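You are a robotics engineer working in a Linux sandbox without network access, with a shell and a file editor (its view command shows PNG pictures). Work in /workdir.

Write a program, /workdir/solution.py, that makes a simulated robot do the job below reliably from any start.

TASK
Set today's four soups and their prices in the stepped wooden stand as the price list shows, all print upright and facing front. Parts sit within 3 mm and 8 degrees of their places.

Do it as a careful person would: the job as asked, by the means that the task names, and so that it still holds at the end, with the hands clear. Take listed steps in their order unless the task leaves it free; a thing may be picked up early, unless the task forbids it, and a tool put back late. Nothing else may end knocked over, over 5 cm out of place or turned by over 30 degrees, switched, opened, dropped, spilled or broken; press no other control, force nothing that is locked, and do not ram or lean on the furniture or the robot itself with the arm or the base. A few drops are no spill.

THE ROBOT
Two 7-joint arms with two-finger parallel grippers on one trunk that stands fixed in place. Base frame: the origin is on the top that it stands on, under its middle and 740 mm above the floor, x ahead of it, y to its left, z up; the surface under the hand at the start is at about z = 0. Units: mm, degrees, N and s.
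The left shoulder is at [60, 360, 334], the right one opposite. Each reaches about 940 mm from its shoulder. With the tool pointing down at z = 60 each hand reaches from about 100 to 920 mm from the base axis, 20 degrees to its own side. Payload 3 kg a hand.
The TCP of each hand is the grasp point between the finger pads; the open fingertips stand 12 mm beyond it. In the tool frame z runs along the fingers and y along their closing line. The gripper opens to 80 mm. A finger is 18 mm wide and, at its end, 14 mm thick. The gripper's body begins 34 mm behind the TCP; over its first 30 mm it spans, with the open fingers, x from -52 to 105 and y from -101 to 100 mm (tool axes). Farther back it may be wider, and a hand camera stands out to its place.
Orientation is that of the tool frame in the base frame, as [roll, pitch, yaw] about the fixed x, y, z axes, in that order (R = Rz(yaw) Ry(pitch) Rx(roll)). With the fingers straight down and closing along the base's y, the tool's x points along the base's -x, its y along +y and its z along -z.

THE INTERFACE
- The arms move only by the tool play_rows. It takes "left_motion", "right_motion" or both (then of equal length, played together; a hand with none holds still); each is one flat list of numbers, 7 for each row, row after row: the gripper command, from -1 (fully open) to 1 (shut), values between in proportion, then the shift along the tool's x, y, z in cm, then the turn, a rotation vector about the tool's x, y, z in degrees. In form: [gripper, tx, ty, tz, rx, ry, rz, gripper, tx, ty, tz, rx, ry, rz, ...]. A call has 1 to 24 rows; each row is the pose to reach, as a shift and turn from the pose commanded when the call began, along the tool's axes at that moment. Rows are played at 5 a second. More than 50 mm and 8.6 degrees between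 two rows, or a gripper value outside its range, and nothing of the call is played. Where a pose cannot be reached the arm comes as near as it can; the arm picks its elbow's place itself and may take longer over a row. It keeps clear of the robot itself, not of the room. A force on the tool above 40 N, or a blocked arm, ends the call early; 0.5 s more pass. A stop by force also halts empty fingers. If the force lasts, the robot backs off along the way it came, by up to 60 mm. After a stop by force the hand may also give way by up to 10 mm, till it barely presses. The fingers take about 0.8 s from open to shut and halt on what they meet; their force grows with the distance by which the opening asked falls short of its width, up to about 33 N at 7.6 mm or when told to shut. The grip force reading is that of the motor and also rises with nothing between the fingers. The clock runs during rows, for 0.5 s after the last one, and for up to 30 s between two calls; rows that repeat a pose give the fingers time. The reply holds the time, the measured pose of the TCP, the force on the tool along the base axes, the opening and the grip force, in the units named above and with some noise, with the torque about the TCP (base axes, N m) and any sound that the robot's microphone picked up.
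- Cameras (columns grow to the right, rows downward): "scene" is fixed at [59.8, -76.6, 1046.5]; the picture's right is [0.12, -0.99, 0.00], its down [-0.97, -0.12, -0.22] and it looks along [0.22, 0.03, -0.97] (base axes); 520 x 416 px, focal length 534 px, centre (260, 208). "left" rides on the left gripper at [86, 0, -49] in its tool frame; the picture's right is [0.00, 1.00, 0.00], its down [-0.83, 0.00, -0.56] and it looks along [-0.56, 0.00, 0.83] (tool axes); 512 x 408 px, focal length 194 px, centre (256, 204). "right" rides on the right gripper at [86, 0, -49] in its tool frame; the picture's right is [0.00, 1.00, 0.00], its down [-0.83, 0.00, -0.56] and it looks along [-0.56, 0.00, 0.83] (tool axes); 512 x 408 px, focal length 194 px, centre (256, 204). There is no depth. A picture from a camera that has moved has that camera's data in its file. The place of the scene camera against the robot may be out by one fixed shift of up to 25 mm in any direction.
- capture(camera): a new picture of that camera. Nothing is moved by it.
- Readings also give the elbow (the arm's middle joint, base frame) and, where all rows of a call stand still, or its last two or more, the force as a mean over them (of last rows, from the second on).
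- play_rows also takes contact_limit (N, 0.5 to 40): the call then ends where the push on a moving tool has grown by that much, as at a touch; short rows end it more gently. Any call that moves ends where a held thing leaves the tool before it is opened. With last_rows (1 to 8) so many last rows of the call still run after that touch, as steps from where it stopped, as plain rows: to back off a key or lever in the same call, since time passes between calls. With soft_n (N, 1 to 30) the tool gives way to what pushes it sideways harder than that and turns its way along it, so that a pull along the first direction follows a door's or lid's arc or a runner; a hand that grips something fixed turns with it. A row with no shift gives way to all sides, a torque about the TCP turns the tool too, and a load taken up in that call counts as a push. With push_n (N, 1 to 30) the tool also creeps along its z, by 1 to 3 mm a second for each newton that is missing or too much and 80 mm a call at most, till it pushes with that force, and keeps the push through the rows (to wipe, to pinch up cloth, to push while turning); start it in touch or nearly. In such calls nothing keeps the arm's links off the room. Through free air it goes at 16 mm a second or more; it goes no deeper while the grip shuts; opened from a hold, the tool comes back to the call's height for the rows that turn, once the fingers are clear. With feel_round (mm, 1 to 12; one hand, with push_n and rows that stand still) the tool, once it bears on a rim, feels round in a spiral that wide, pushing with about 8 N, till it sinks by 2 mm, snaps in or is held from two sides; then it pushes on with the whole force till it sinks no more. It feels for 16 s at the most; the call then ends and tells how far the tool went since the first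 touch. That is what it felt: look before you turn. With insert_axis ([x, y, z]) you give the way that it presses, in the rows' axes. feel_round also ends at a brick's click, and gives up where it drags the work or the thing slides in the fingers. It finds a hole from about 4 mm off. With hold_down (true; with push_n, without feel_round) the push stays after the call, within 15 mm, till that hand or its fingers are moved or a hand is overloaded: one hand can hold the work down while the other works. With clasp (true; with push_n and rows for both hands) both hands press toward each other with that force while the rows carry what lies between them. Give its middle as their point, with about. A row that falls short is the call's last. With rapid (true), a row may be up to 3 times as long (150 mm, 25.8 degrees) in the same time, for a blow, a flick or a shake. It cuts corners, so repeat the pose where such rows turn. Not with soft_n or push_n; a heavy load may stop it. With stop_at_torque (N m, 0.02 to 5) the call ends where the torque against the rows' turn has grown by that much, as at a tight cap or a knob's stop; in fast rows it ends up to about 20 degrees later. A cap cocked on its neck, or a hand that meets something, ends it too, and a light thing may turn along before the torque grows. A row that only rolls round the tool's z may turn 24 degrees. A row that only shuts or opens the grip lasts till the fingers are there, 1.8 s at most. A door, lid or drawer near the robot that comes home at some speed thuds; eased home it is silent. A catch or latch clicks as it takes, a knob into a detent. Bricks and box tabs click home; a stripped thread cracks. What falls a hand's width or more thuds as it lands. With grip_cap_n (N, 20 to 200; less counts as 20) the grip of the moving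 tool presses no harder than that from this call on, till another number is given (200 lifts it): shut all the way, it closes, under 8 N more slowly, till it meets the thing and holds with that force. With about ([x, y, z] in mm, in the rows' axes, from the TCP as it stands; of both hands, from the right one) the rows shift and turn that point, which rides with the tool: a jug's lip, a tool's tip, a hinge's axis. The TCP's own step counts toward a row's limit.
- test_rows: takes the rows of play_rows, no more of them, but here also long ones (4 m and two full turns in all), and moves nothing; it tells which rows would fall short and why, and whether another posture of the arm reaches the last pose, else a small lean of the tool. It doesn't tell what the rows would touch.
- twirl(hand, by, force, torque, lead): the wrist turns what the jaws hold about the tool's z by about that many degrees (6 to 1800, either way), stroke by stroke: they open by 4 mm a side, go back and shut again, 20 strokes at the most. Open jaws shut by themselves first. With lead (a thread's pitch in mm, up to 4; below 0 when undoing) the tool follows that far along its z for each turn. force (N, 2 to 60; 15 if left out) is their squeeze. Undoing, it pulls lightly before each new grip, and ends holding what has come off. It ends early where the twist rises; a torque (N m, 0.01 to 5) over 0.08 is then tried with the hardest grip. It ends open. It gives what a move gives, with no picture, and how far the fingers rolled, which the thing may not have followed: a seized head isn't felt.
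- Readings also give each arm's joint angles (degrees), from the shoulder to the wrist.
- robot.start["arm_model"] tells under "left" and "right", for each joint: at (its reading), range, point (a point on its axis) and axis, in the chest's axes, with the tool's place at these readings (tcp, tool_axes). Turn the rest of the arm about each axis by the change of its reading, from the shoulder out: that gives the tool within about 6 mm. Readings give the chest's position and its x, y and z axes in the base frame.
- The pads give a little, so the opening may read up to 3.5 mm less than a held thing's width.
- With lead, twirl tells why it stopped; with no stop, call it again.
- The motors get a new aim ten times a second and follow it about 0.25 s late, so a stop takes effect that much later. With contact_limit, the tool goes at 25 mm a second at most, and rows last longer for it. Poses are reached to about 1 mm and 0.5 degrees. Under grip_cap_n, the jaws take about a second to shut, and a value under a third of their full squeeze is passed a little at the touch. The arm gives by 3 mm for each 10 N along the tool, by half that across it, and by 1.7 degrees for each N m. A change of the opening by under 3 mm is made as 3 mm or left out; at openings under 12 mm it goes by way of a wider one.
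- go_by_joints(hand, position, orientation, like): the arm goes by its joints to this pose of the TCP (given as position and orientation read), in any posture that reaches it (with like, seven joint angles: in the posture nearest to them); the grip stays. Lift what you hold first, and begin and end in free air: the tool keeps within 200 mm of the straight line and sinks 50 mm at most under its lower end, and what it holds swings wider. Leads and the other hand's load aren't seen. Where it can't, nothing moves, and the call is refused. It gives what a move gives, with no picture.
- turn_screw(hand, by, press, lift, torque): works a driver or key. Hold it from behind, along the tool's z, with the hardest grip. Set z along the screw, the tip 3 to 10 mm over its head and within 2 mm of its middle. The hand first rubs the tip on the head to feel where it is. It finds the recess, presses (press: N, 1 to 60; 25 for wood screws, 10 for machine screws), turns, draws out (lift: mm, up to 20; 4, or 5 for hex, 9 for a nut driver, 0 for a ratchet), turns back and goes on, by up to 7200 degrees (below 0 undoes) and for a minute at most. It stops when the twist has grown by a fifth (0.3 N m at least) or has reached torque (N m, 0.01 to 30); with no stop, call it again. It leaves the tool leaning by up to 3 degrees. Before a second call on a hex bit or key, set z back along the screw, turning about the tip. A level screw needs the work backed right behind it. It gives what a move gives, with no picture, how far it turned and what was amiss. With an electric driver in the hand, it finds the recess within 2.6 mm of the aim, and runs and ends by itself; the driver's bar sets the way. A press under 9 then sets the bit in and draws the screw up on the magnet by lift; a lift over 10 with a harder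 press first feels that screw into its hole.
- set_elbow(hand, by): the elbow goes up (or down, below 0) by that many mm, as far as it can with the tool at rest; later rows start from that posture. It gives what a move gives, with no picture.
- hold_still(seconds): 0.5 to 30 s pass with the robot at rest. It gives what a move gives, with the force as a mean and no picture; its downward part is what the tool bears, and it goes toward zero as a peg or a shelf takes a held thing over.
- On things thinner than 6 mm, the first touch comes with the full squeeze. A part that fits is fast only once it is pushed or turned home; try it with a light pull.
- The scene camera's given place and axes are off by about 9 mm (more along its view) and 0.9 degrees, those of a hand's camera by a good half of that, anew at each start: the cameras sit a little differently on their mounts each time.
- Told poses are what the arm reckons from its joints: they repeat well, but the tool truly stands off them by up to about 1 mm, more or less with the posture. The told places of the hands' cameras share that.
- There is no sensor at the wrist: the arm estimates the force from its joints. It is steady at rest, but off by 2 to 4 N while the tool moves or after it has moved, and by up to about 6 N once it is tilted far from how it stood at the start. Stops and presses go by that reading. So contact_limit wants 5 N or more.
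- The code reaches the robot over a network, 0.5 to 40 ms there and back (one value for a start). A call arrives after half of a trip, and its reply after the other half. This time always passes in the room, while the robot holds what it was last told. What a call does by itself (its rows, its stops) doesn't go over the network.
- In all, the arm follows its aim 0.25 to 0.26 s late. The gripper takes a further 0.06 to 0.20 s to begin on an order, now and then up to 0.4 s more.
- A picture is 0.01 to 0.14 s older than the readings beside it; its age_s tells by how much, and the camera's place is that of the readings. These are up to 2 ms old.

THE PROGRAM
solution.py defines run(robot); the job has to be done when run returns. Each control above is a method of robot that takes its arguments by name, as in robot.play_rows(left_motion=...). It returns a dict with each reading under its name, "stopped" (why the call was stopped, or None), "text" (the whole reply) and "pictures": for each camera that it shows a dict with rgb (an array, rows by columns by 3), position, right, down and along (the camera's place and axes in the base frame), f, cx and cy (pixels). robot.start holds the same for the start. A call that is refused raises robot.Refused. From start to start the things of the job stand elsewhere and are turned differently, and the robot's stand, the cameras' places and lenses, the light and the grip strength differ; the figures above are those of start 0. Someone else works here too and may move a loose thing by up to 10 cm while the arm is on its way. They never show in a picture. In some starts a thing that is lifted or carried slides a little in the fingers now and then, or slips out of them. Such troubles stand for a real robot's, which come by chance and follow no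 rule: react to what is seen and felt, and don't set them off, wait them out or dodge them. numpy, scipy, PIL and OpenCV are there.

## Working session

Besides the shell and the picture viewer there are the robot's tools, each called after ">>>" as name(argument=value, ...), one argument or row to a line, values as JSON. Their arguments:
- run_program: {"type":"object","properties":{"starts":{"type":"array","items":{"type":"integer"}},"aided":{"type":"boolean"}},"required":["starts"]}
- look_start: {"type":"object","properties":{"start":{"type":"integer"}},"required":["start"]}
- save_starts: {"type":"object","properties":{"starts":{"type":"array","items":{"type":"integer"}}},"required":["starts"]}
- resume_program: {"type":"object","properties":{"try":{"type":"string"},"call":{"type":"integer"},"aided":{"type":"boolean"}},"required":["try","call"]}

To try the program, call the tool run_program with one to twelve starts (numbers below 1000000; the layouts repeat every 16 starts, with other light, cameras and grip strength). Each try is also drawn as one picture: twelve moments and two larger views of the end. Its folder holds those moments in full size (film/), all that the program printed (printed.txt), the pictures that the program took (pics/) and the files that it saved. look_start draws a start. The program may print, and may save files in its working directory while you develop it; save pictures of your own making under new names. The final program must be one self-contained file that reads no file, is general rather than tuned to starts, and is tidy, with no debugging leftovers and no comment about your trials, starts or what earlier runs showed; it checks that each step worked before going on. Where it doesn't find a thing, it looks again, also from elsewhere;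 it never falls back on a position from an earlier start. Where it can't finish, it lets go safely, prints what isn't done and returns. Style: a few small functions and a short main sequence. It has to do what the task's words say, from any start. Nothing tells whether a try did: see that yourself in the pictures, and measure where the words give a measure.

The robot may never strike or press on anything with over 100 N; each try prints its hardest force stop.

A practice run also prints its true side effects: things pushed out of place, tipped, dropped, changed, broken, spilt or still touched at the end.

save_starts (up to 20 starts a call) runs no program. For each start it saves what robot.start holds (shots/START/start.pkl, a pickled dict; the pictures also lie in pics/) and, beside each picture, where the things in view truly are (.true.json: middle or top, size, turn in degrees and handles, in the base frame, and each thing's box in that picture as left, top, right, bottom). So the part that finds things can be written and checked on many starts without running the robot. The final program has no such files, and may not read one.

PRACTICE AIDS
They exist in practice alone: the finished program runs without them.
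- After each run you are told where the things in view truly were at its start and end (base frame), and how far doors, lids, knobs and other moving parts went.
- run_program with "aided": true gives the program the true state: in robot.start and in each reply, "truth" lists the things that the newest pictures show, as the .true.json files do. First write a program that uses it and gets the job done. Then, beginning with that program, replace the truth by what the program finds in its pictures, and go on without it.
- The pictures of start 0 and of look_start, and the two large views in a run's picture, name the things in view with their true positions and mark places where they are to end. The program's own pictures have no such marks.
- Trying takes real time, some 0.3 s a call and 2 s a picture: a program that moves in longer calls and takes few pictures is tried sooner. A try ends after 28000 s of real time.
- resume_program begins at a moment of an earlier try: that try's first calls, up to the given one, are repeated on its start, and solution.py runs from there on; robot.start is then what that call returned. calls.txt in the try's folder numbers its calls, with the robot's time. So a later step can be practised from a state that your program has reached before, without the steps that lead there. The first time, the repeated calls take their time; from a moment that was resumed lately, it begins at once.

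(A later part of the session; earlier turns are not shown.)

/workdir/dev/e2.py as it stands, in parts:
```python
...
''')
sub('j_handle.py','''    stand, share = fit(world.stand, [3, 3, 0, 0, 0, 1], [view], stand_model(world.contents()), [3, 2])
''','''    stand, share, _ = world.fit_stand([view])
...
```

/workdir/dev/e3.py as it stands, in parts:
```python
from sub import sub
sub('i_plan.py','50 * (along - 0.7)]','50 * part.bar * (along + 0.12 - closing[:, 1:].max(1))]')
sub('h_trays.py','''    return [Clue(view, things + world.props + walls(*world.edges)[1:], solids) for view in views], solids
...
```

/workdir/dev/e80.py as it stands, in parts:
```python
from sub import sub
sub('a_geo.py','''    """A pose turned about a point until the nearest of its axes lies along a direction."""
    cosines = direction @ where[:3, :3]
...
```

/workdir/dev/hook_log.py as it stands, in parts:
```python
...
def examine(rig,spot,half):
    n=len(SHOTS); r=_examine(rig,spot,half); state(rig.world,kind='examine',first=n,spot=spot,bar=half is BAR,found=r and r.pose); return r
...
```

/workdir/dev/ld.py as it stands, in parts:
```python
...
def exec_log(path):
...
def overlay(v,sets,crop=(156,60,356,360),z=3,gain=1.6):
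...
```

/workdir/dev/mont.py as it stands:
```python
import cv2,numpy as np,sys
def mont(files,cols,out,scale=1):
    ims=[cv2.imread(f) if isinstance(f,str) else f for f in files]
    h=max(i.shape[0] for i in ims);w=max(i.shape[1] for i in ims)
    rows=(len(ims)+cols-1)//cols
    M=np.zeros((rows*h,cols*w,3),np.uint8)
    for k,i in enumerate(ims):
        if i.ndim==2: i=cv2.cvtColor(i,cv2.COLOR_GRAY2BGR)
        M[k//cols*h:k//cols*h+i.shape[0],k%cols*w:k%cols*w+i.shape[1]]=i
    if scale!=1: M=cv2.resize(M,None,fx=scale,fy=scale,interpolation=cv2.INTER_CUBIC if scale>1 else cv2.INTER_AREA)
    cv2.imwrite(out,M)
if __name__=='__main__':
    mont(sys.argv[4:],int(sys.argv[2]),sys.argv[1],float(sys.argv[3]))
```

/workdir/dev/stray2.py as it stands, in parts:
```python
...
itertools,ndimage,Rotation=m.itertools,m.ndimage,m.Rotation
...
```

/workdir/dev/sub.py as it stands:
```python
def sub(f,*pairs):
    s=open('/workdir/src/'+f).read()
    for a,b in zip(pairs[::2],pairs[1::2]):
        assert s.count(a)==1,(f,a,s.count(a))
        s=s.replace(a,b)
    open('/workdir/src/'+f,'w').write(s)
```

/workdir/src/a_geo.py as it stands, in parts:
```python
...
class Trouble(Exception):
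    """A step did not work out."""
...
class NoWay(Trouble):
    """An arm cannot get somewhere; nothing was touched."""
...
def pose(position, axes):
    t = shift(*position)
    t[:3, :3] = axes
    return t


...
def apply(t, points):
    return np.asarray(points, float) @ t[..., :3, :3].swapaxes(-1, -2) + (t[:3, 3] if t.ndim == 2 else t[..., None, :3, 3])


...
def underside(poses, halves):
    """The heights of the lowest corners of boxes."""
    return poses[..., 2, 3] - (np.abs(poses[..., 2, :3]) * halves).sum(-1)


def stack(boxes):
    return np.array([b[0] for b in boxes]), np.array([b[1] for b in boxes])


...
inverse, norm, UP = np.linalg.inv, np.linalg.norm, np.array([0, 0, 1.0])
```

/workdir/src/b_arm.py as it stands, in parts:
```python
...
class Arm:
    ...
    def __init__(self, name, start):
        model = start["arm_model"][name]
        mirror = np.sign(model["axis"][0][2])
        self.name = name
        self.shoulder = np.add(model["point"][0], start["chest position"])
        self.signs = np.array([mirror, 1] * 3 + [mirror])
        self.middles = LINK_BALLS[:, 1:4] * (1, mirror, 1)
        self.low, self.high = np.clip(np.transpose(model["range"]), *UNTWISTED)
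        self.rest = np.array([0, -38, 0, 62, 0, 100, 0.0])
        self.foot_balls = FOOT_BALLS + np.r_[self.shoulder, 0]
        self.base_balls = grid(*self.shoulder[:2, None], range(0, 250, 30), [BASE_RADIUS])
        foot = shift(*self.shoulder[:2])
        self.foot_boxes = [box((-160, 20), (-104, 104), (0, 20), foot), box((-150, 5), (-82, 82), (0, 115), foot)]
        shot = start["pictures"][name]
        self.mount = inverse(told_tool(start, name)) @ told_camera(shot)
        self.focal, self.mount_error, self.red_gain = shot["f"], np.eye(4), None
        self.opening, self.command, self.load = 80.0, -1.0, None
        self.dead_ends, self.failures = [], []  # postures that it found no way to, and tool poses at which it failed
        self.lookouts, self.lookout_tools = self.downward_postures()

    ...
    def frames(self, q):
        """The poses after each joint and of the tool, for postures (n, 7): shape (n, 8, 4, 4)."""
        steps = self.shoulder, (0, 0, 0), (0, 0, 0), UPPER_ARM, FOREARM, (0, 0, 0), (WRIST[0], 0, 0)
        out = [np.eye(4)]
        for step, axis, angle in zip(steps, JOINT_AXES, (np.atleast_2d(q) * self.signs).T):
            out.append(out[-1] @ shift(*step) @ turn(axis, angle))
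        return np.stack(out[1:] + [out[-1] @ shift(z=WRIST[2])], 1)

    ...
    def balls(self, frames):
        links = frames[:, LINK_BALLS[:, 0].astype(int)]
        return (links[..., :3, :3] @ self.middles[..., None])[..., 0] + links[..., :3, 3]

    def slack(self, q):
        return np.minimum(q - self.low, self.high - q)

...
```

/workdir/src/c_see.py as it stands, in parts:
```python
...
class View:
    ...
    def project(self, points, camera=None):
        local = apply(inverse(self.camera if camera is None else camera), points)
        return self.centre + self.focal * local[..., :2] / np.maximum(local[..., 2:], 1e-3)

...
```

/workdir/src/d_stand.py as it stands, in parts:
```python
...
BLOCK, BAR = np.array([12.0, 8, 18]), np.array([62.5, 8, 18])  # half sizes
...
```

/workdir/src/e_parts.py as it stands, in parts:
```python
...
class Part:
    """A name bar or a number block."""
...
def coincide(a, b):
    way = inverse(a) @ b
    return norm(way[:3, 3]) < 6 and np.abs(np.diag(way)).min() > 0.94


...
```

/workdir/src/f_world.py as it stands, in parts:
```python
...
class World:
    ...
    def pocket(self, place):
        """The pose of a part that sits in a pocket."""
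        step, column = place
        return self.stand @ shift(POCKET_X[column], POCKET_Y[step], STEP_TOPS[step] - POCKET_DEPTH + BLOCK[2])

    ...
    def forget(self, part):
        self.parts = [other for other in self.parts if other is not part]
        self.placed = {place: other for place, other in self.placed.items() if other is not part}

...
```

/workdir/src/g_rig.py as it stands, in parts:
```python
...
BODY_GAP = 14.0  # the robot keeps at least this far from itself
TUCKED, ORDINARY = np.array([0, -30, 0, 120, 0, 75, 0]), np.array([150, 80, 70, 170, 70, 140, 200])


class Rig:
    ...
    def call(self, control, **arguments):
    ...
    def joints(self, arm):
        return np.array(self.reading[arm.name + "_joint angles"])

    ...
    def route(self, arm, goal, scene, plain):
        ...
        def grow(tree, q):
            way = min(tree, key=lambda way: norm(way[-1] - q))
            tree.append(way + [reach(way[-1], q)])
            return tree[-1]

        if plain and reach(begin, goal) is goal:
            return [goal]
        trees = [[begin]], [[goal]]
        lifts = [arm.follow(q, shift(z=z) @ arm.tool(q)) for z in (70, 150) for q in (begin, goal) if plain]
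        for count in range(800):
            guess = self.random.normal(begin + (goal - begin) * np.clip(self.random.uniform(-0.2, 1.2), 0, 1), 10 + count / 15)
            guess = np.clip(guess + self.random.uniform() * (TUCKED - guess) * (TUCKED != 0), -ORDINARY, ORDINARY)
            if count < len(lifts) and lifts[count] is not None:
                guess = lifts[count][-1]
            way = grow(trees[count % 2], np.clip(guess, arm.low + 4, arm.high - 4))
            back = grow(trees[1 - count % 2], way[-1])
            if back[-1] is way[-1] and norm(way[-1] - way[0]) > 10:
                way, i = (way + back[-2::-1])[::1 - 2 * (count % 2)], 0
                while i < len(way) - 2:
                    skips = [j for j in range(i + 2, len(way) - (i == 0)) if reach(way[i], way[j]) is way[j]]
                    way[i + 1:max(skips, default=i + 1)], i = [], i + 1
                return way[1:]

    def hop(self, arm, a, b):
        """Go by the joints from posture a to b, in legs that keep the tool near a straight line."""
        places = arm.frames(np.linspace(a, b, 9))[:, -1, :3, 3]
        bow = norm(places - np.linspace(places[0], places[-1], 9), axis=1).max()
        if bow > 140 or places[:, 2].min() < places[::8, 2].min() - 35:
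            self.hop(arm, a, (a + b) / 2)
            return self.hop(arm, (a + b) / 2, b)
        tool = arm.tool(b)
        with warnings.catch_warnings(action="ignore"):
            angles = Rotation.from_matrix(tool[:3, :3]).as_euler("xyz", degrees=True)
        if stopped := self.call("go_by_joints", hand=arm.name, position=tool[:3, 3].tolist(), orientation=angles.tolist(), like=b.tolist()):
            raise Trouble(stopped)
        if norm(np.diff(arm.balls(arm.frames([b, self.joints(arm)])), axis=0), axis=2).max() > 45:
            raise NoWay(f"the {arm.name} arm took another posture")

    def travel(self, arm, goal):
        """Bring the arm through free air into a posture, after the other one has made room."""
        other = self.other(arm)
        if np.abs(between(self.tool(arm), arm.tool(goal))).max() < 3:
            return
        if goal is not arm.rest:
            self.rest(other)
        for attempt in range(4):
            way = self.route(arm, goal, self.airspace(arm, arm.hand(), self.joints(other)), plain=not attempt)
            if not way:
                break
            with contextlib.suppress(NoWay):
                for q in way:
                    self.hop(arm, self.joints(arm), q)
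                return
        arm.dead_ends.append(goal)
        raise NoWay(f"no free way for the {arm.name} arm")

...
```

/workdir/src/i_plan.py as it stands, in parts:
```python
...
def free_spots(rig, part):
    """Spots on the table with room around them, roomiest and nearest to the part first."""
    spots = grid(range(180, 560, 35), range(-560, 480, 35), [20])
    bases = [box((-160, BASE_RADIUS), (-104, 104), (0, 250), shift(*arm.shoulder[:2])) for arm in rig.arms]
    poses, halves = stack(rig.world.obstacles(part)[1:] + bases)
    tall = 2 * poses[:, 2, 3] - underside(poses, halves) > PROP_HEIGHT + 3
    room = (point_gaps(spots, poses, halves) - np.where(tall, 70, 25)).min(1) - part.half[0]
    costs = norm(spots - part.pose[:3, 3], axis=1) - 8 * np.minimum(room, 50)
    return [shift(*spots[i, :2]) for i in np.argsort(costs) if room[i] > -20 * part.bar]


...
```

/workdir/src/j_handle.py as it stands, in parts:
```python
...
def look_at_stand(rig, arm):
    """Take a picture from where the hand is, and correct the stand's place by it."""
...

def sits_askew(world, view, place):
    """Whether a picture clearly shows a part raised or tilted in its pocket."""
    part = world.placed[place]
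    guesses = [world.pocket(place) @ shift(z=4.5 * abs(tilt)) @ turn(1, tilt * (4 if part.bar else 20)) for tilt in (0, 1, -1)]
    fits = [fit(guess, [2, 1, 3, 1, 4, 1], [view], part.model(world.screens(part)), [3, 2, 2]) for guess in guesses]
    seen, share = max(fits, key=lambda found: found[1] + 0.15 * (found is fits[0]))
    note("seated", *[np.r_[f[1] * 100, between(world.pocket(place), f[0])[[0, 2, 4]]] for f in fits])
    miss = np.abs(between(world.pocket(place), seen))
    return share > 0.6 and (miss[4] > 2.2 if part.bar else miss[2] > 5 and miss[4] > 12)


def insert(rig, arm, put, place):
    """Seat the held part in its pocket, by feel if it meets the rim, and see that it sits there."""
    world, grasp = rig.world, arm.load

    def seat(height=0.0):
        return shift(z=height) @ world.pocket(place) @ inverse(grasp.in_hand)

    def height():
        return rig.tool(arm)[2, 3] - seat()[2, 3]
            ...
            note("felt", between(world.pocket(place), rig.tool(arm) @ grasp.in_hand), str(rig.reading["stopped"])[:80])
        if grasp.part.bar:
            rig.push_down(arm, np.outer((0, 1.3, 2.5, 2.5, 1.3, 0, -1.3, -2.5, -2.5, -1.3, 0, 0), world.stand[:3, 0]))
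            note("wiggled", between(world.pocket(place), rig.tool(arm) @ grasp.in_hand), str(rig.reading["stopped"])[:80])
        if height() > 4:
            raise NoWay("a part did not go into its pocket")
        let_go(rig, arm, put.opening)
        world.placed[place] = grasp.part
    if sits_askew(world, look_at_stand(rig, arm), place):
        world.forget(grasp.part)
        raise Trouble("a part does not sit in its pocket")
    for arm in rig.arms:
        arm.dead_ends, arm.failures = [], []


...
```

```bash
cd /workdir/dev; python - <<'E'
import sys; sys.path.insert(0,'.')
from sub import sub
sub('g_rig.py','''TUCKED, ORDINARY = np.array([0, -30, 0, 120, 0, 75, 0]), np.array([150, 80, 70, 170, 70, 140, 200])
''','''TUCKED = np.array([0, -30, 0, 120, 0, 75, 0])
ORDINARY = np.array([(-150, -42, -70, 15, -70, -28, -200), (150, 80, 70, 168, 70, 140, 114)])  # limits for postures on the way
''',
'''        lifts = [arm.follow''','''        for q in arm.trail[:-7:-1] if plain else ():
            grow(trees[0], q)
        lifts = [arm.follow''',
'''(TUCKED != 0), -ORDINARY, ORDINARY)''','''(TUCKED != 0), *ORDINARY)''',
'''            way = grow(trees[count % 2], np.clip(guess, arm.low + 4, arm.high - 4))''','''            way = grow(trees[count % 2], guess)''',
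'''    def hop(self, arm, a, b):
        """Go by the joints from posture a to b, in legs that keep the tool near a straight line."""
        places = arm.frames(np.linspace(a, b, 9))[:, -1, :3, 3]
        bow = norm(places - np.linspace(places[0], places[-1], 9), axis=1).max()
        if bow > 140 or places[:, 2].min() < places[::8, 2].min() - 35:
            self.hop(arm, a, (a + b) / 2)
            return self.hop(arm, (a + b) / 2, b)
        tool = arm.tool(b)
        with warnings.catch_warnings(action="ignore"):
            angles = Rotation.from_matrix(tool[:3, :3]).as_euler("xyz", degrees=True)
        if stopped := self.call("go_by_joints", hand=arm.name, position=tool[:3, 3].tolist(), orientation=angles.tolist(), like=b.tolist()):
            raise Trouble(stopped)
        if norm(np.diff(arm.balls(arm.frames([b, self.joints(arm)])), axis=0), axis=2).max() > 45:
            raise NoWay(f"the {arm.name} arm took another posture")
''','''    def go_to(self, arm, q):
        """Go by the joints to the tool pose of a posture; tells whether the arm took that posture."""
        tool = arm.tool(q)
        with warnings.catch_warnings(action="ignore"):
            angles = Rotation.from_matrix(tool[:3, :3]).as_euler("xyz", degrees=True)
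        if stopped := self.call("go_by_joints", hand=arm.name, position=tool[:3, 3].tolist(), orientation=angles.tolist(), like=q.tolist()):
            raise Trouble(stopped)
        return norm(np.diff(arm.balls(arm.frames([q, self.joints(arm)])), axis=0), axis=2).max() < 45

    def hop(self, arm, a, b):
        """Go from posture a to b, in short legs that keep the tool near a straight line."""
        places = arm.frames(np.linspace(a, b, 9))[:, -1, :3, 3]
        bow = norm(places - np.linspace(places[0], places[-1], 9), axis=1).max()
        if bow > 140 or places[:, 2].min() < places[::8, 2].min() - 35 or np.abs(b - a).max() > 90:
            self.hop(arm, a, (a + b) / 2)
            self.hop(arm, (a + b) / 2, b)
        elif not self.go_to(arm, b):
            if arm.slack(self.joints(arm)).min() < 0:
                self.go_to(arm, a)
            raise NoWay(f"the {arm.name} arm took another posture")
''',
'''                    self.hop(arm, self.joints(arm), q)
''','''                    arm.trail.append(self.joints(arm))
                    self.hop(arm, arm.trail[-1], q)
''')
sub('b_arm.py','''        self.dead_ends, self.failures = [], []  # postures that it found no way to, and tool poses at which it failed
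''','''        self.trail, self.dead_ends = [], []  # postures that it came through, and those that it found no way to
        self.failures = []  # tool poses at which it failed
''')
E
cd ..; for s in 121 123; do grep -n -B7 -A3 'does not sit' runs/032_start$s/notes.txt | grep -vE 'gripped|take ' | cut -c1-190; done | head -70
```

```text
404-1153  72 c381 aim 0.94 [-0.3, 0.5, -0.1]
405-1160  73 c387 aim 0.98 [0.1, 0.3, -0.1]
406-1162  73 c391 insert [0.3, 0.1, 7.7, -0.1, -0.1, 0.1] [0.9, 1.4, 0.5]
407-1167  73 c392 felt [1.3, -0.1, 0.3, -0.1, 0.1, -0.2] stopped in row 4 (left hand): it sank and bears again, or is held from two sides
408-1171  74 c397 aim 0.95 [-0.1, -0.1, 0.1]
409-1171  74 c397 seated [50.0, 0.3, 0.2, 0.5] [69.4, 0.8, 5.2, 22.4] [65.0, -2.3, 3.8, -21.1]
410:1171  74 c397 !!Trouble a part does not sit in its pocket [446, 305, 154] run/run/work/fill_next/deliver/insert
411-1229  83 c430 inspect (0, 4) 2.08 0.62
412-1327  90 c459 stray False [446.0, 306.0, 40.0] [445.5, 306.7, 30.4] [-0.0, 0.0, 1.0] 0.56 0.03 0.14 True
413-1327  90 c459 survey parts 20 placed 1 matched 17 of 17 clutter 37 unread 2 lying [445.5, 306.7, 30.4, -0.0, 0.0, 1.0] cpu 3185
--
421-1401  95 c503 aim 0.95 [-0.5, -0.6, -0.1]
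422-1408  96 c509 aim 0.99 [0.1, 0.3, -0.1]
423-1410  96 c513 insert [0.4, -0.1, -0.2, -0.1, -0.2, -0.1] [-1.7, 1.7, 1.7]
424-1415  97 c518 aim 0.93 [0.2, -0.4, 0.1]
425-1415  97 c518 seated [42.5, -0.1, -0.3, -0.5] [67.3, 0.6, 5.4, 20.3] [62.5, -1.7, 4.0, -20.4]
426:1415  97 c518 !!Trouble a part does not sit in its pocket [446, 305, 153] run/run/work/fill_next/deliver/insert
427-1474 106 c552 inspect (0, 4) 2.23 0.63
428-1591 113 c587 stray False [448.0, 306.0, 32.0] [446.0, 305.9, 31.8] [0.1, -0.0, -1.0] 0.55 0.04 0.13 True
429-1591 113 c587 survey parts 20 placed 1 matched 17 of 17 clutter 36 unread 2 lying [446.0, 305.9, 31.8, 0.1, -0.0, -1.0] cpu 3262
--
476-1882 137 c785 aim 0.91 [-0.4, 0.7, -0.1]
477-1888 138 c791 aim 0.96 [0.2, 0.3, -0.2]
478-1891 138 c795 insert [0.3, -0.4, -0.3, 0.0, -0.1, 0.1] [-0.7, 0.5, 2.2]
479-1895 139 c800 aim 0.91 [-0.4, -0.2, 0.2]
480-1895 139 c800 seated [52.5, 0.1, 0.0, -0.2] [77.6, 0.1, 5.6, 20.6] [67.5, -1.7, 4.3, -20.1]
481:1895 139 c800 !!Trouble a part does not sit in its pocket [396, 305, 153] run/run/work/fill_next/deliver/insert
482-1953 148 c834 inspect (0, 4) 1.36 0.45
483-1953 148 c834 inspect (0, 3) 1.56 0.38
484-1953 148 c834 inspect (0, 2) 1.82 0.75
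--
496-2129 161 c907 aim 0.96 [-0.1, -0.2, -0.1]
497-2135 162 c913 aim 0.88 [-0.2, 0.0, 0.2]
498-2137 162 c917 insert [0.4, -0.3, 7.4, -0.1, 0.5, 0.3] [-0.4, 1.1, 0.9]
499-2154 162 c918 felt [1.2, 1.2, -0.5, 0.3, 0.3, 0.7] None
500-2160 163 c923 aim 0.92 [0.4, 0.8, 0.2]
501-2160 163 c923 seated [57.5, 0.1, 0.3, 0.2] [75.5, 0.4, 5.2, 21.1] [65.0, -2.3, 3.8, -20.7]
502:2160 163 c923 !!Trouble a part does not sit in its pocket [396, 305, 153] run/run/work/fill_next/deliver/insert
503-2230 173 c960 inspect (0, 4) 1.3 0.51
504-2230 173 c960 inspect (0, 3) 1.6 0.39
505-2230 173 c960 inspect (0, 2) 1.81 0.8
144-1457 125 c795 aim 0.94 [-0.3, -1.0, 0.2]
145-1462 126 c801 aim 0.82 [-0.6, -0.1, 0.1]
146-1464 126 c805 insert [1.0, -0.6, 0.2, 0.3, -0.2, -0.1] [0.4, 2.0, 8.8]
147-1469 127 c810 aim 0.92 [0.4, 0.0, -0.2]
148-1469 127 c810 seated [57.5, -0.0, 0.3, -0.1] [65.0, 1.1, 4.5, 20.1] [73.5, -0.4, 5.6, -18.6]
149:1469 127 c810 !!Trouble a part does not sit in its pocket [434, 32, 153] run/run/work/fill_next/deliver/insert
150-1552 137 c852 inspect (0, 0) 2.33 0.11
151-1552 137 c852 inspect (0, 2) 1.94 0.38
152-1552 137 c852 inspect (0, 3) 1.75 0.35
```

```bash
cd /workdir; grep -B6 'does not sit' runs/03[01]_*/notes.txt | grep -E 'insert \[|felt|seated|does not' | cut -c6-190 | head -40; cat dev/ld.py | sed -n '50,100p'; cat src/e_parts.py
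```

```text
        cv2.putText(im,'%.1f'%p.sharp[0],tuple(map(int,a[0]+(8,-6))),0,.35,(200,0,200))
    return im
def worlds():
    start,W=pickle.load(open('/workdir/dev/worlds.pkl','rb'))
    class R: pass
    R.start=start; rig=Rig(R); 
    def get(s):
        d=W[s]; w=World(rig.arms); rig.world=w
        w.stand,w.board,w.edges,w.clutter,w.wanted=[d[k] for k in('stand','board','edges','clutter','wanted')]
        for bar,P,sh,pr,l in d['parts']:
            p=Part(BAR if bar else BLOCK,P); p.sharp,p.print,p.name=sh.copy(),pr,l; w.parts.append(p)
        return w
    return rig,get
def exec_log(path):
    d=pickle.load(open(path+'/log.pkl','rb'))
    class R: start=d['start']
    rig=Rig(R); w=rig.world; A={a.name:a for a in rig.arms}
    for h in A: A[h].mount_error=d['mounts'][h]
    w.stand,w.board,w.edges,w.clutter,w.wanted=[d[k] for k in('stand','board','edges','clutter','wanted')]
    def view(i):
        s=d['shots'][i]; a=A[s['name']]; a.opening=s['opening']
        if a.red_gain is None and i!=(j:=[k for k,x in enumerate(d['shots']) if x['name']==s['name']][0]): view(j); a.opening=s['opening']
        L=s['load']; a.load=L and m.SimpleNamespace(part=Part(BAR if L[0] else BLOCK,s['tool']@L[1]),in_hand=L[1],across=L[2] if len(L)>2 else 1,width=L[3] if len(L)>2 else 16)
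        v=View(s,a,s['tool'],np.concatenate([MAST_BALLS]+[rig.body(a,q) for a,q in zip(rig.arms,s['q'])])); v.raw=s['rgb']; v.s=s; v.held=a.load; a.load=None
        return v
    return d,rig,w,view
def overlay(v,sets,crop=(156,60,356,360),z=3,gain=1.6):
    x0,y0,x1,y1=crop
    im=cv2.resize(np.uint8(np.clip(255*(v.raw[y0:y1,x0:x1,::-1]/255.)**(1/gain),0,255)),None,fx=z,fy=z,interpolation=cv2.INTER_CUBIC)
    for pts,c in sets:
        for p in v.project(pts):
            q=(p+0.5-(x0,y0))*z-0.5
            if abs(q).max()<5000: cv2.circle(im,tuple(np.int32(q*16)),16,c,-1,cv2.LINE_AA,4)
    return im


# ------------------------------------------------------------------ the bars and blocks

FRONT, BACK, TOP, BOTTOM = range(4)
FACE_TURNS = np.array([turn(0, 90), turn(2, 180) @ turn(0, 90), turn(0, 0), turn(0, 180),
                       turn(2, 90) @ turn(0, 90), turn(2, -90) @ turn(0, 90)])
TELLING, LEGIBLE = 0.45, 0.9  # pixels a millimetre that tell print from none, and one print from another
UPRIGHT, FLAT, ON_END = turn(0, 0), turn(0, -90), turn(1, 90)


class Part:
    """A name bar or a number block."""

    def __init__(self, half, where):
        self.half, self.pose, self.bar = half, where, half[0] > 30
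        self.sizes = np.abs(half @ FACE_TURNS[:, :3, :3]).round(3)
        self.faces = np.array([face @ shift(z=size[2]) for face, size in zip(FACE_TURNS, self.sizes)])
        self.edges = [outline(rectangles(face, size[:2])[[0, 1, 2, 3, 0]], 4) for face, size in zip(self.faces, self.sizes)]
        self.print, self.sharp = None, np.zeros(4)
        self.home, self.handled, self.stray, self.warnings = where, False, False, 4

    @property
    def box(self):
        return self.pose, self.half

    @property
    def upright(self):
        return bool(self.pose[2, 2] > 0.99)

    def label(self, face):
        """The pose and half sizes of the field on a face that may bear print."""
        blank = 3.5 if face in (FRONT, BACK) and self.sharp[BOTTOM] else 0
        return self.pose @ self.faces[face] @ shift(y=blank), self.sizes[face, :2] - (8 if self.bar else 2.5, 2 + blank)

    def model(self, screens):
        """The part's edges for fit(): its outline, and the rim of the face that the light falls on."""
        def model(view, where):
            eye, lit, found = apply(inverse(where), view.camera[:3, 3]), (FACE_TURNS[:, :3, 2] @ where[2, :3]).argmax(), []
            for face, edges in enumerate(self.edges):
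                if apply(inverse(self.faces[face]), eye)[2] > 0:
                    outward = np.cross(edges[:, 1], FACE_TURNS[face, :3, 2])
                    crease = ((eye - edges[:, 0]) * outward).sum(1) > 0
                    bright = (crease | self.bar) & (face == lit)
                    seen = view.sees(apply(where, edges[:, 0]), screens)
                    found += [(edges[seen & bright], edges[seen & ~bright & ~crease])]
            if not found:
                return []
            rim, outer = map(np.concatenate, zip(*found))
            return [(view.grey, rim, 0.03), (-np.abs(view.green), outer, 0.1) if self.bar else (-view.grey, outer, 0.06)]
        return model

    def has_its_colour(self, views, screens):
        """Whether these views show black where a block should be, or cream where a bar should be."""
        points, colours = apply(self.pose, grid(*[(-0.6, 0, 0.6)] * 3) * self.half), []
        for view in views:
            pixels = view.project(points[view.sees(points, screens)])
            colours += zip(view.sample(view.green, pixels), view.sample(view.shade, pixels))
        (least_green, least_shade), (green, shade) = np.percentile(colours or [(1, 1)], [15, 50], axis=0)
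        return least_green > -0.8 and green < 0.65 and (shade > 0.55 if self.bar else least_shade < 0.6)

    def settle(self, views, screens, reaches=(5, 3, 2)):
        """Fit the pose of a part that rests on the table; gives the share of its edges that agree."""
        level = np.abs(self.pose[2, :3])
        self.pose, share = fit(self.pose, np.r_[6 * (1 - level), 15 * level], views, self.model(screens), reaches)
        return share

    def is_there(self, views, screens):
        views, probe = clearest(views, self.pose[:3, 3], screens), copy.copy(self)
        return probe.settle(views, screens) > 0.5 and coincide(self.pose, probe.pose) and self.has_its_colour(views, screens)

    def refit(self, views, screens):
        """Fit the pose anew in the clearest views; until the part is read, it may also turn out to lie otherwise."""
        if self.settle(clearest(views, self.pose[:3, 3], screens), screens) < 0.85 and self.sharp[FRONT] < LEGIBLE:
            other, _ = best_part(shift(*self.pose[:2, 3]) @ turn(2, yaw_of(self.pose)), self.half, views, screens)
            if not coincide(self.pose, other.pose):
                self.pose, self.sharp, self.print = other.pose, other.sharp, None

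    def study(self, views, screens):
        """Turn the part's frame so that its front and top are the printed faces, and keep the print of its front."""
        def best_look(face):
            sharp = [view.sharpness(rectangles(*self.label(face))[None], screens)[0] for view in views]
            return max(sharp), views[np.argmax(sharp)]

        for pair, flip in (((TOP, BOTTOM), turn(1, 180)), ((FRONT, BACK), turn(2, 180))):
            (sharp, view), face = max(((best_look(face), face) for face in pair), key=lambda look: look[0][0])
            if sharp > max(TELLING, self.sharp[pair[1]]):
                self.sharp[pair[1]] = sharp
                if (np.percentile(ink(view.patch(*self.label(face))), 93) > (0.14 if self.bar else 0.3)) != (face == pair[0]):
                    self.pose, self.sharp[FRONT] = self.pose @ flip, 0
        sharp, view = best_look(FRONT)
        if self.upright and self.sharp[BACK] and sharp > max(TELLING, self.sharp[FRONT]):
            self.sharp[FRONT], self.print = sharp, glyph(ink(view.patch(*self.label(FRONT))))

    def unread(self):
        """The faces that still have to be looked at, each with how finely it was seen."""
        faces = ([FRONT] if self.sharp[BACK] else [FRONT, BACK]) * self.upright + ([] if self.sharp[BOTTOM] else [TOP, BOTTOM])
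        return [(rectangles(*self.label(face)), self.sharp[face]) for face in faces if self.sharp[face] < LEGIBLE]


def resting(spot, half, attitude):
    """The pose of a part that rests in this attitude on a level spot."""
    return spot @ shift(z=np.abs(attitude[2, :3]) @ half) @ attitude


def settled(part, where):
    """The pose in which a part comes to rest on the table, if it tips from this one about its lowest corner."""
    level = aligned(where, UP, apply(where, -np.sign(where[2, :3]) * part.half))
    return shift(z=-underside(level, part.half)) @ level


def coincide(a, b):
    way = inverse(a) @ b
    return norm(way[:3, 3]) < 6 and np.abs(np.diag(way)).min() > 0.94


def clearest(views, point, screens, count=4):
    """The nearest views that show a point."""
    showing = [view for view in views if view.sees(point[None], screens)[0]]
    return sorted(showing, key=lambda view: norm(view.camera[:3, 3] - point))[:count]


def best_part(spot, half, views, screens):
    """The part on a spot that fits the views best, with the share of its edges that agree."""
    views, fits = clearest(views, spot[:3, 3] + [0, 0, 16], screens), []
    for attitude, yaw in itertools.product((UPRIGHT, FLAT, ON_END), (0, 45, 90, 135)):
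        if half is BLOCK or yaw == 0:
            part = Part(half, resting(spot @ turn(2, yaw), half, attitude))
            fits.append((part, part.settle(views, screens)))
    return max(fits, key=lambda pair: pair[1])


def bare_chart(views, heights):
    """How surely each cell is bare, because some view saw the table through it at one of these heights."""
    return np.clip(2 * np.max([view.chart(view.table, z) for view in views for z in heights], 0) - 0.8, 0, 1)


def find_parts(views, screens):
    """The parts that explain the small things on the table, other than these screens."""
    parts, disc = [], cv2.getStructuringElement(cv2.MORPH_ELLIPSE, (27, 27))
    for half, heights, footprint in ((BAR, (3, 18, 33), (63, 9)), (BAR, (3, 13), (63, 19)), (BAR, (3, 60, 110), (19, 9)),
                                     (BLOCK, (3, 18, 33), (13, 9)), (BLOCK, (3, 13), (17, 11))):
        small = cv2.morphologyEx(1 - bare_chart(views, heights), cv2.MORPH_TOPHAT, disc)
        small[covered([part.box for part in parts] + screens[len(MAST_BOXES):], 6)] = 0
        for spot, _ in find_rectangles(small, footprint, 4 if half is BAR else 15, 0.45):
            others = screens + [other.box for other in parts]
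            part, share = best_part(spot, half, views, others)
            if share > 0.5 and box_gaps(part.pose[None, None], half[None], stack(others)) > -4 \
                    and part.has_its_colour(clearest(views, part.pose[:3, 3], others), others):
                parts.append(part)
    return parts
```

```bash
cd /workdir/dev; grep -n "^BLOCK\|^BAR\|POCKET" ../src/d_stand.py | head -5; cat > t107.py <<'E'
from ld import *
ims=[]
for path,shots in (('032_start121',(73,138)),('032_start123',(126,))):
    d,rig,w,view=exec_log('/workdir/runs/'+path)
    for i in shots:
        v=view(i); w.stand=v.s['stand']; place=v.s['placed'][-1]; part=Part(BLOCK,w.pocket(place))
        c=np.int32(v.project(part.pose[:3,3])); 
        E=np.concatenate([e[:,0] for e in part.edges[2:3]])
        ims.append(overlay(v,[(apply(part.pose,E),(0,0,255))],(c[0]-45,c[1]-45,c[0]+45,c[1]+45),5,2.0))
    del d
mont(ims,3,'/tmp/a.png')
E
python t107.py 2>&1 | tail -3
```

```text
5:BLOCK, BAR = np.array([12.0, 8, 18]), np.array([62.5, 8, 18])  # half sizes
6:STAND_HALF, POCKET_DEPTH = np.array([151.0, 100]), 9.0
8:POCKET_X, POCKET_Y = (-78.8, 25.0, 55.0, 97.9, 127.9), STEP_FRONTS + 17.1
9:POCKET_RIMS = [(63.5, 9.0, 0.0)] + [(12.7, 8.7, 1.2)] * 4  # half sizes, and the depth of the chamfer
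12:POCKET_EDGES = np.concatenate([rectangle((x - a, x + a), (y + b, y - b), z - chamfer, 5)
```

View /tmp/a.png

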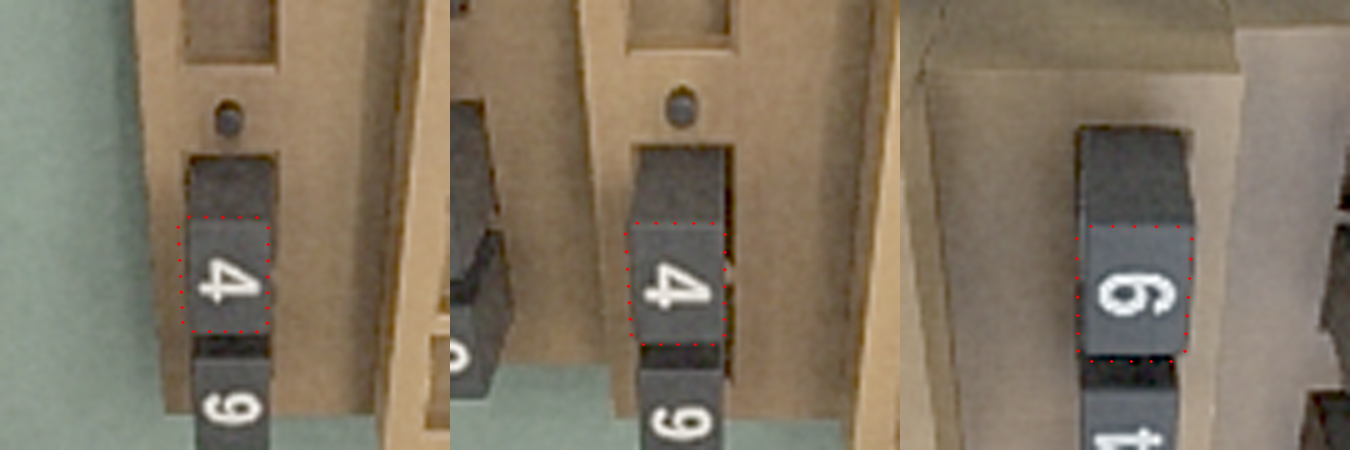

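```bash
cd /workdir/dev; python - <<'E'
import sys; sys.path.insert(0,'.')
from sub import sub
sub('j_handle.py','''def sits_askew(world, view, place):
    """Whether a picture clearly shows a part raised or tilted in its pocket."""''','''def looks_askew(world, view, place):
    """Whether a picture suggests that a part is raised or tilted in its pocket."""''',
'''def insert(rig, arm, put, place):''','''def check_seat(rig, place):
    """Look at a placed part from all sides; it only counts as placed if it is found down in its pocket."""
    world, part, seat = rig.world, rig.world.placed.pop(place), rig.world.pocket(place)
    seen = examine(rig, seat[:3, 3], part.half)
    if not (seen and coincide(seat, seen.pose) and upper_side(*seen.box) < upper_side(seat, part.half) + 5):
        raise Trouble("a part does not sit in its pocket")
    world.placed[place] = part


def insert(rig, arm, put, place):''',
'''    if sits_askew(world, look_at_stand(rig, arm), place):
        world.forget(grasp.part)
        raise Trouble("a part does not sit in its pocket")
''','''    if looks_askew(world, look_at_stand(rig, arm), place):
        check_seat(rig, place)
''')
sub('a_geo.py','''def stack(boxes):''','''def upper_side(poses, halves):
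    return 2 * poses[..., 2, 3] - underside(poses, halves)


def stack(boxes):''')
sub('i_plan.py','''2 * poses[:, 2, 3] - underside(poses, halves) > PROP''','''upper_side(poses, halves) > PROP''')
E
cd ..; grep -n -B6 -A8 'STOP' runs/032_start113/notes.txt | cut -c1-210; cat dev/t88.py
```

```text
43- 763  75 c405 == (0, 3) right [284.9, -525.7] 212.1 0.99
44- 799  76 c409 take 1.0 [0.3, 0.1, -0.7] [-30.0, -21.0, -7.0, 169.0, -6.0, 43.0, -2.0]
45- 808  76 c414 gripped 16 16.0 16.0 [-0.1, -0.1, -0.1, 0.1, 0.0, -0.1]
46- 814  77 c419 aim 0.88 [0.2, 0.4, -0.0]
47- 821  78 c425 aim 0.9 [-0.3, -0.1, 0.0]
48- 823  78 c429 insert [0.3, 0.2, 6.6, 0.3, 0.1, -0.2] [-1.5, 1.0, 1.4]
49: 823  78 c430 STOP play_rows stopped in row 4 (right hand): the force on the tool passed its limit at 50 N (the readings are from [232.1, 359.9, 975.8] [317.1, -213.5, 40.6]
50- 825  78 c430 felt [0.6, -0.7, -0.3, 0.3, 0.1, -0.1] stopped in row 4 (right hand): the force on the tool passed its limit at 50 N (t
51- 830  79 c435 aim 0.88 [0.2, 0.1, -0.0]
52- 830  79 c435 seated [50.0, 0.4, 0.5, 0.9] [53.1, 0.7, 5.3, 21.9] [33.3, -0.1, 4.7, -20.0]
53- 830  79 c435 == (0, 2) left [88.3, -140.2] 76.53 1.0
54- 844  80 c443 take 0.75 [0.9, -0.3, 6.0] [76.0, 5.0, 6.0, 143.0, -1.0, 32.0, -176.0]
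55- 856  80 c450 gripped 16 16.0 16.0 [0.1, 0.3, -0.4, 0.1, -0.1, -0.2]
56- 859  80 c453 !!NoWay go_by_joints was refused: it found no way there; nothing moved [88, -140, 153] insert/visit/travel/hop/call
57- 859  80 c454 !!NoWay go_by_joints was refused: it found no way there; nothing moved [88, -140, 153] insert/visit/travel/hop/call
--
180-1711 149 c987 aim 0.96 [-0.0, 0.3, -0.2]
181-1711 149 c987 seated [52.5, 0.1, 1.0, 0.4] [61.2, 0.6, 5.3, 19.2] [60.0, -2.8, 3.0, -21.3]
182-1711 149 c987 == (2, 2) right [507.3, -470.5] 51.04 1.0
183-1721 150 c991 take 1.0 [0.3, -0.9, -1.5] [-15.0, 4.0, 1.0, 145.0, 0.0, 32.0, -194.0]
184-1729 150 c996 gripped 16 16.0 16.0 [-0.3, -0.5, 0.5, 0.2, -0.1, -0.1]
185-1741 151 c1001 aim 0.9 [0.2, -0.3, 0.1]
186:1741 151 c1003 STOP play_rows stopped in row 4 (right hand): the force on the tool passed its limit at 40 N (the readings are from [231.9, 359.6, 975.5] [405.5, -148.3, 110.4]
187-1744 151 c1003 !!Misfit the hand met something on its way down [406, -148, 110] run/work/fill_next/deliver/insert/lower
188-1745 151 c1004 !!Trouble a part slipped out of the fingers [406, -148, 154] deliver/insert/visit/slide/call
189-1817 161 c1043 inspect (0, 0) 2.66 0.18
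190-1817 161 c1043 inspect (0, 4) 0.85 0.8
191-1817 161 c1043 inspect (0, 3) 0.81 1.08
192-1817 161 c1043 inspect (0, 2) 1.75 0.52
193-1817 161 c1043 inspect (1, 0) 2.51 0.02
194-1817 161 c1043 inspect (1, 4) 0.82 0.83
from ld import *
d=pickle.load(open(sys.argv[1]+'/log.pkl','rb'))
for n in range(int(sys.argv[2]),int(sys.argv[3])):
    c=d['calls'][n]; r=c.get('r',{}); a=c['a']; h=a.get('hand') or a.get('camera') or ('left' if 'left_motion' in a else 'right')
    if c['k'] in('test_rows','hold_still') : continue
    rows=np.reshape(a.get(h+'_motion',[0]*7),(-1,7))
    print(n,c['k'][:5],h[0],len(rows),rows[-1,:4].round(1),a.get('contact_limit',''),r.get(h+'_position'),r.get(h+'_orientation'),r.get(h+'_wrist_force'),r.get(h+'_opening'),(r.get('stopped') or '')[:110])
```

```bash
cd /workdir/dev; python t88.py ../runs/032_start113 424 432 | cut -c1-260; python t88.py ../runs/032_start113 993 1005 | cut -c1-260; python - <<'E'
import pickle
d=pickle.load(open('/workdir/runs/032_start113/log.pkl','rb'))
print(d['calls'][429]['r']['stopped']); print(d['calls'][1002]['r']['stopped'])
E
cd ..; cat runs/03[12]_*/notes.txt | grep -E ' felt ' | sed -E 's/.*\] //; s/\((left|right) hand\)//' | cut -c1-70 | sort | uniq -c; cat runs/03[12]_*/notes.txt | grep -cE ' insert \['
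```

```text
424 captu r 1 [0 0 0 0]  None None None None 
426 play_ r 1 [ 1.  -0.1  0.   0.2] 8.0 [317.6, -213.5, 52.7] [-179.9, -11.6, 102.9] [-0.2, 1.9, 1.4] 16.0 
428 play_ r 5 [ 1.  -0.2  0.   1.5] 8.0 [317.9, -213.0, 47.5] [179.7, -12.1, 103.1] [-1.5, 1.0, 1.4] 16.0 stopped in row 4 (right hand): the force on the tool changed by as much as was asked; the commanded pose now l
429 play_ r 4 [1. 0. 0. 0.]  [317.1, -213.5, 40.6] [179.7, -12.1, 103.2] [-0.4, 2.1, 2.1] 16.0 stopped in row 4 (right hand): the force on the tool passed its limit at 50 N (the readings are from after the
430 play_ r 2 [0.4 0.  0.  0. ]  [317.1, -213.3, 40.2] [179.7, -12.1, 103.1] [-0.9, 2.0, 2.0] 24.1 
431 play_ r 2 [ 0.4  0.6  0.1 -2.7]  [318.1, -213.2, 68.0] [-179.8, -11.9, 103.0] [-0.1, 1.1, 1.5] 24.1 
994 play_ r 10 [ 0.2  0.  -0.1  2.7] 8.0 [507.3, -470.1, 28.5] [179.8, -0.1, -0.9] [-1.7, 1.8, 2.4] 32.0 
995 play_ r 2 [1. 0. 0. 0.]  [507.3, -470.1, 28.5] [179.8, -0.1, -0.9] [-1.7, 1.6, 2.5] 16.0 
996 play_ r 1 [ 1.  -0.  -0.  -2.7] 20.0 [506.5, -469.2, 54.7] [179.8, 0.0, -0.9] [-1.5, 1.0, 1.3] 16.0 
997 play_ r 7 [ 1.   0.1  0.1 -9.8]  [506.9, -470.2, 152.7] [-179.8, 0.0, -0.9] [-0.9, 0.2, 0.4] 16.0 
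998 go_by r 1 [0 0 0 0]  [405.3, -148.0, 153.3] [-179.9, 0.1, 103.0] [0.5, 1.2, 0.6] 16.0 
1000 captu r 1 [0 0 0 0]  None None None None 
1002 play_ r 4 [ 1.   0.  -0.   4.5] 8.0 [405.5, -148.3, 110.4] [179.9, -0.2, 103.1] [-0.6, 1.4, 2.1] 15.7 stopped in row 4 (right hand): the force on the tool passed its limit at 40 N (the readings are from after the
1003 play_ r 3 [ 1.   0.1 -0.  -4.3]  [405.6, -148.1, 153.6] [179.9, -0.2, 103.1] [-0.8, 0.6, -2.2] 0.0 
1004 go_by r 1 [0 0 0 0]  [364.7, -263.2, 358.6] [178.6, -24.0, -134.3] [-1.3, 2.0, 0.2] 0.0 
stopped in row 4 (right hand): the force on the tool passed its limit at 50 N (the readings are from after the stop); the commanded pose is now the measured one
stopped in row 4 (right hand): the force on the tool passed its limit at 40 N (the readings are from after the stop); the commanded pose is now the measured one
      8 None
     40 stopped in row 4 : it sank and bears again, or is held from two side
     60 stopped in row 4 : it sank and bears again, or is held from two sides
      1 stopped in row 4 : the force on the tool passed its limit at 50 N (t
302
```

```bash
cd /workdir; ls runs/032_start125 runs/032_start125/film; ls runs/032_start125/pics | tail -4; cat runs/032_start125/pics/$(ls runs/032_start125/pics | grep json | tail -1); echo; cat runs/032_start125/printed.txt | cut -c1-200 | tail; cat src/d_stand.py
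```

```text
runs/032_start125:
calls.txt
film
film.png
log.pkl
notes.txt
pics
printed.txt
solution.py

runs/032_start125/film:
00_0s.png
01_52s.png
02_152s.png
03_248s.png
04_437s.png
05_715s.png
06_1105s.png
07_1363s.png
08_1679s.png
09_2134s.png
10_2812s.png
11_3319s.png
983_left.json
983_left.png
990_right.json
990_right.png
{"position": [370.2, -230.0, 152.4], "right": [0.8623, -0.5064, -0.0002], "down": [-0.1795, -0.3058, 0.935], "along": [-0.4735, -0.8062, -0.3547], "f": 193.7, "cx": 256.0, "cy": 204.0, "age_s": 0.032}
Looking again: a part has been swept out of a tight place
real 5408 cpu 1268 pics 214


# ------------------------------------------------------------------ the stand and the price list

BLOCK, BAR = np.array([12.0, 8, 18]), np.array([62.5, 8, 18])  # half sizes
STAND_HALF, POCKET_DEPTH = np.array([151.0, 100]), 9.0
STEP_FRONTS, STEP_TOPS = np.array([-100.0, -50, 0, 50]), np.array([22.0, 42, 62, 82])
POCKET_X, POCKET_Y = (-78.8, 25.0, 55.0, 97.9, 127.9), STEP_FRONTS + 17.1
POCKET_RIMS = [(63.5, 9.0, 0.0)] + [(12.7, 8.7, 1.2)] * 4  # half sizes, and the depth of the chamfer
STEP_EDGES = np.concatenate([rectangle((-151.5, 151.5), (y - 0.4, y + 50.4), z, 8) for y, z in zip(STEP_FRONTS, STEP_TOPS)])
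STAND_CORNERS = np.array([(x, y, z) for x in (-151, 151) for y, z in ((-100, 0), (-100, 20), (55, 82), (100, 82), (100, 0))])
POCKET_EDGES = np.concatenate([rectangle((x - a, x + a), (y + b, y - b), z - chamfer, 5)
                               for y, z in zip(POCKET_Y, STEP_TOPS) for x, (a, b, chamfer) in zip(POCKET_X, POCKET_RIMS)])
LIST_LEAN = 60.0  # the list's frame lies in its plane, at the table, with y up the sheet
LINE_Y, FIELD_X = (55.6, 106.7, 157.8, 209.0), (-103.7, 32.7, 71.8, 128.6, 168.0)
LINE_EDGES = rectangle((-198.5, 198.5), (LINE_Y[0] - 24, LINE_Y[-1] + 24), 0, 8)
HEADING_EDGES = rectangle((-198.5, 198.5), (257, 300), 0, 12)


def stand_boxes(stand):
    return [box((-STAND_HALF[0], STAND_HALF[0]), (y, STAND_HALF[1]), (0, z), stand) for y, z in zip(STEP_FRONTS, STEP_TOPS)]


def stand_solids(stand):
    """The stand in more detail, with a groove for each row of pockets."""
    return [box((-STAND_HALF[0], STAND_HALF[0]), (y + front, y + back), (0, z - depth), stand)
            for y, z in zip(STEP_FRONTS, STEP_TOPS) for front, back, depth in ((0, 8, 0), (0, 50, POCKET_DEPTH), (26, 50, 0))]


def stand_model(things=(), pockets=True):
    """The stand's edges for fit(): its outline against the table, and the pockets' rims unless a bar outshines them."""
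    def model(view, stand):
        eye, solids = view.camera[:3, 3], stand_boxes(stand) + list(things)
        screens = solids + MAST_BOXES + view.load
        beside = apply(stand, STEP_EDGES[:, 0] + 3 * np.cross(STEP_EDGES[:, 1], [0, 0, 1]))
        behind = eye + (beside - eye) * eye[2] / (eye[2] - beside[:, 2:])
        free = view.sees(apply(stand, STEP_EDGES[:, 0]), screens) & ~hidden(eye, behind, solids)
        rims = apply(shift(z=1.2) @ stand, POCKET_EDGES[:, 0])
        rims = view.sees(rims, screens) & pockets & (point_gaps(rims, *stack([slab(0)] + [thing for thing in things if thing[1] is BAR])) > 3).all(1)
        return [(-view.green, STEP_EDGES[free], 0.25), (view.grey, POCKET_EDGES[rims], 0.03)]
    return model


def woodiness(views, stands):
    """By how much wood outweighs everything else within the stand's outline in the views, for these poses."""
    scores = np.zeros(len(stands))
    for view in views:
        outlines = np.int32(np.clip(view.project(apply(stands, STAND_CORNERS)) / 4, -2000, 2000))
        for i, corners in enumerate(outlines):
            mask = cv2.fillConvexPoly(np.zeros_like(view.wood), cv2.convexHull(corners), 1)
            scores[i] += np.vdot(mask, view.wood)
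    return scores


def find_stand(views, random):
    """The pose of the stand, wherever it is on the table."""
    spots = np.array([shift(x, y) for x in range(130, 560, 60) for y in range(-450, 500, 60)])
    stands = (spots[:, None] @ turn(2, np.arange(0, 360, 30))).reshape(-1, 4, 4)
    stand = climb(stands, functools.partial(woodiness, views), (25, 25, 0, 0, 0, 12), (40, 30, 20, 15, 10, 8, 5), random)[0]
    return fit(stand, [8, 8, 0, 0, 0, 3], views, stand_model(pockets=False), [5, 3])[0]


def list_model(view, board):
    """The list's edges for fit(): those of its orange lines and of its green heading."""
    return [(image, edges[view.sees(apply(board, edges[:, 0]))], 0.3)
            for image, edges in ((-view.green, LINE_EDGES), (view.green, HEADING_EDGES))]


def find_list(views):
    """The rough pose of the price list, from the colours of its heading, its lines and its margins."""
    places = np.array([shift(x, y) for x in range(380, 640, 8) for y in range(-350, 350, 10)])
    boards = (places[:, None] @ turn(2, np.arange(-110, -69, 4)) @ turn(0, LIST_LEAN)).reshape(-1, 4, 4)
    marks = [(2, 20, [(x, 278, 0) for x in (-190, -165, -140, 140, 165, 190)]),
             (-20, -0.8, [(x, y + 10, 0) for x in (-192, -14, 10, 100, 191) for y in LINE_Y]),
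             (-0.7, 0.6, [(x, y, 0) for x in (-170, -100, -35, 72, 168) for y in LINE_Y[::3] + (20, 245)])]
    scores = sum(np.prod([view.sample(blur((view.green > low) & (view.green < high), 2), view.project(apply(boards, spots))).mean(1)
                          for low, high, spots in marks], 0) for view in views)
    return boards[scores.argmax()] if scores.max() > 0.03 else None


def read_list(view, board):
    """The print that belongs in each pocket, by step and place; an orange field stays empty."""
    wanted = {}
    for (step, y), (place, x) in itertools.product(enumerate(LINE_Y), enumerate(FIELD_X)):
        field, half = board @ shift(x, y), (13, 17.5) if place else (80, 17.5)
        if np.median(view.flattened(view.green, field, -np.array(half), half[1] / 4, (6, 9))) > -0.7:
            wanted[step, place] = glyph(ink(view.patch(field, half)))
    return wanted


def is_name(patch):
    return patch.shape[1] > 2 * patch.shape[0]


def ink(patch):
    """How much each pixel stands out of its row: dark for a name, bright for a digit."""
    ground = cv2.morphologyEx(patch, cv2.MORPH_CLOSE if is_name(patch) else cv2.MORPH_OPEN, np.ones((1, 61)))
    return np.abs(patch - ground) / (ground if is_name(patch) else patch.max() + 0.15)


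def extent(profile, gap):
    """The middle and the length of the longest stretch in which a profile is high, but for short gaps."""
    high = np.flatnonzero(profile >= 0.35 * np.percentile(profile, 95))
    run = max(np.split(high, np.flatnonzero(np.diff(high) > gap) + 1), key=len)
    return (run[0] + run[-1]) / 2, run[-1] - run[0] + 1


def glyph(inked):
    """Print cut out by its own middle and size, so that prints of any size can be compared."""
    inked = np.maximum(inked - np.percentile(inked, 8, axis=0), 0)
    inked = np.float32(np.minimum(inked / (np.percentile(inked, 98) + 1e-6), 1))
    gaps = (20, 1) if is_name(inked) else (1, 1)
    middle, lengths = np.transpose([extent(np.percentile(inked, 92, axis=axis), gaps[axis]) for axis in (0, 1)])
    size, steps = ((160, 24), lengths / (144, 19)) if is_name(inked) else ((24, 32), lengths[[1, 1]] / 26)
    cut = np.c_[np.diag(steps), middle - steps * (np.array(size) - 1) / 2]
    return cv2.warpAffine(inked, cut, size, flags=cv2.INTER_LINEAR | cv2.WARP_INVERSE_MAP)


def likeness(a, b):
    """The correlation of two prints, once they are laid over each other and made equally sharp."""
    if a.shape != b.shape:
        return 0.0
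    warp = np.eye(2, 3, dtype=np.float32)
    try:
        warp = cv2.findTransformECC(a, b, warp, cv2.MOTION_AFFINE, (cv2.TERM_CRITERIA_COUNT, 20, 0), None, 5)[1]
    except cv2.error:
        pass
    if np.abs(warp[:, :2] - np.eye(2)).max() < 0.27:
        b = cv2.warpAffine(b, warp, a.shape[::-1], flags=cv2.INTER_LINEAR | cv2.WARP_INVERSE_MAP)
    return max(np.corrcoef(blur(a, one).ravel(), blur(b, other).ravel())[0, 1]
               for one, other in ((0.5, 0.5), (1, 0.5), (1.5, 0.5), (0.5, 1), (0.5, 1.5)))
```

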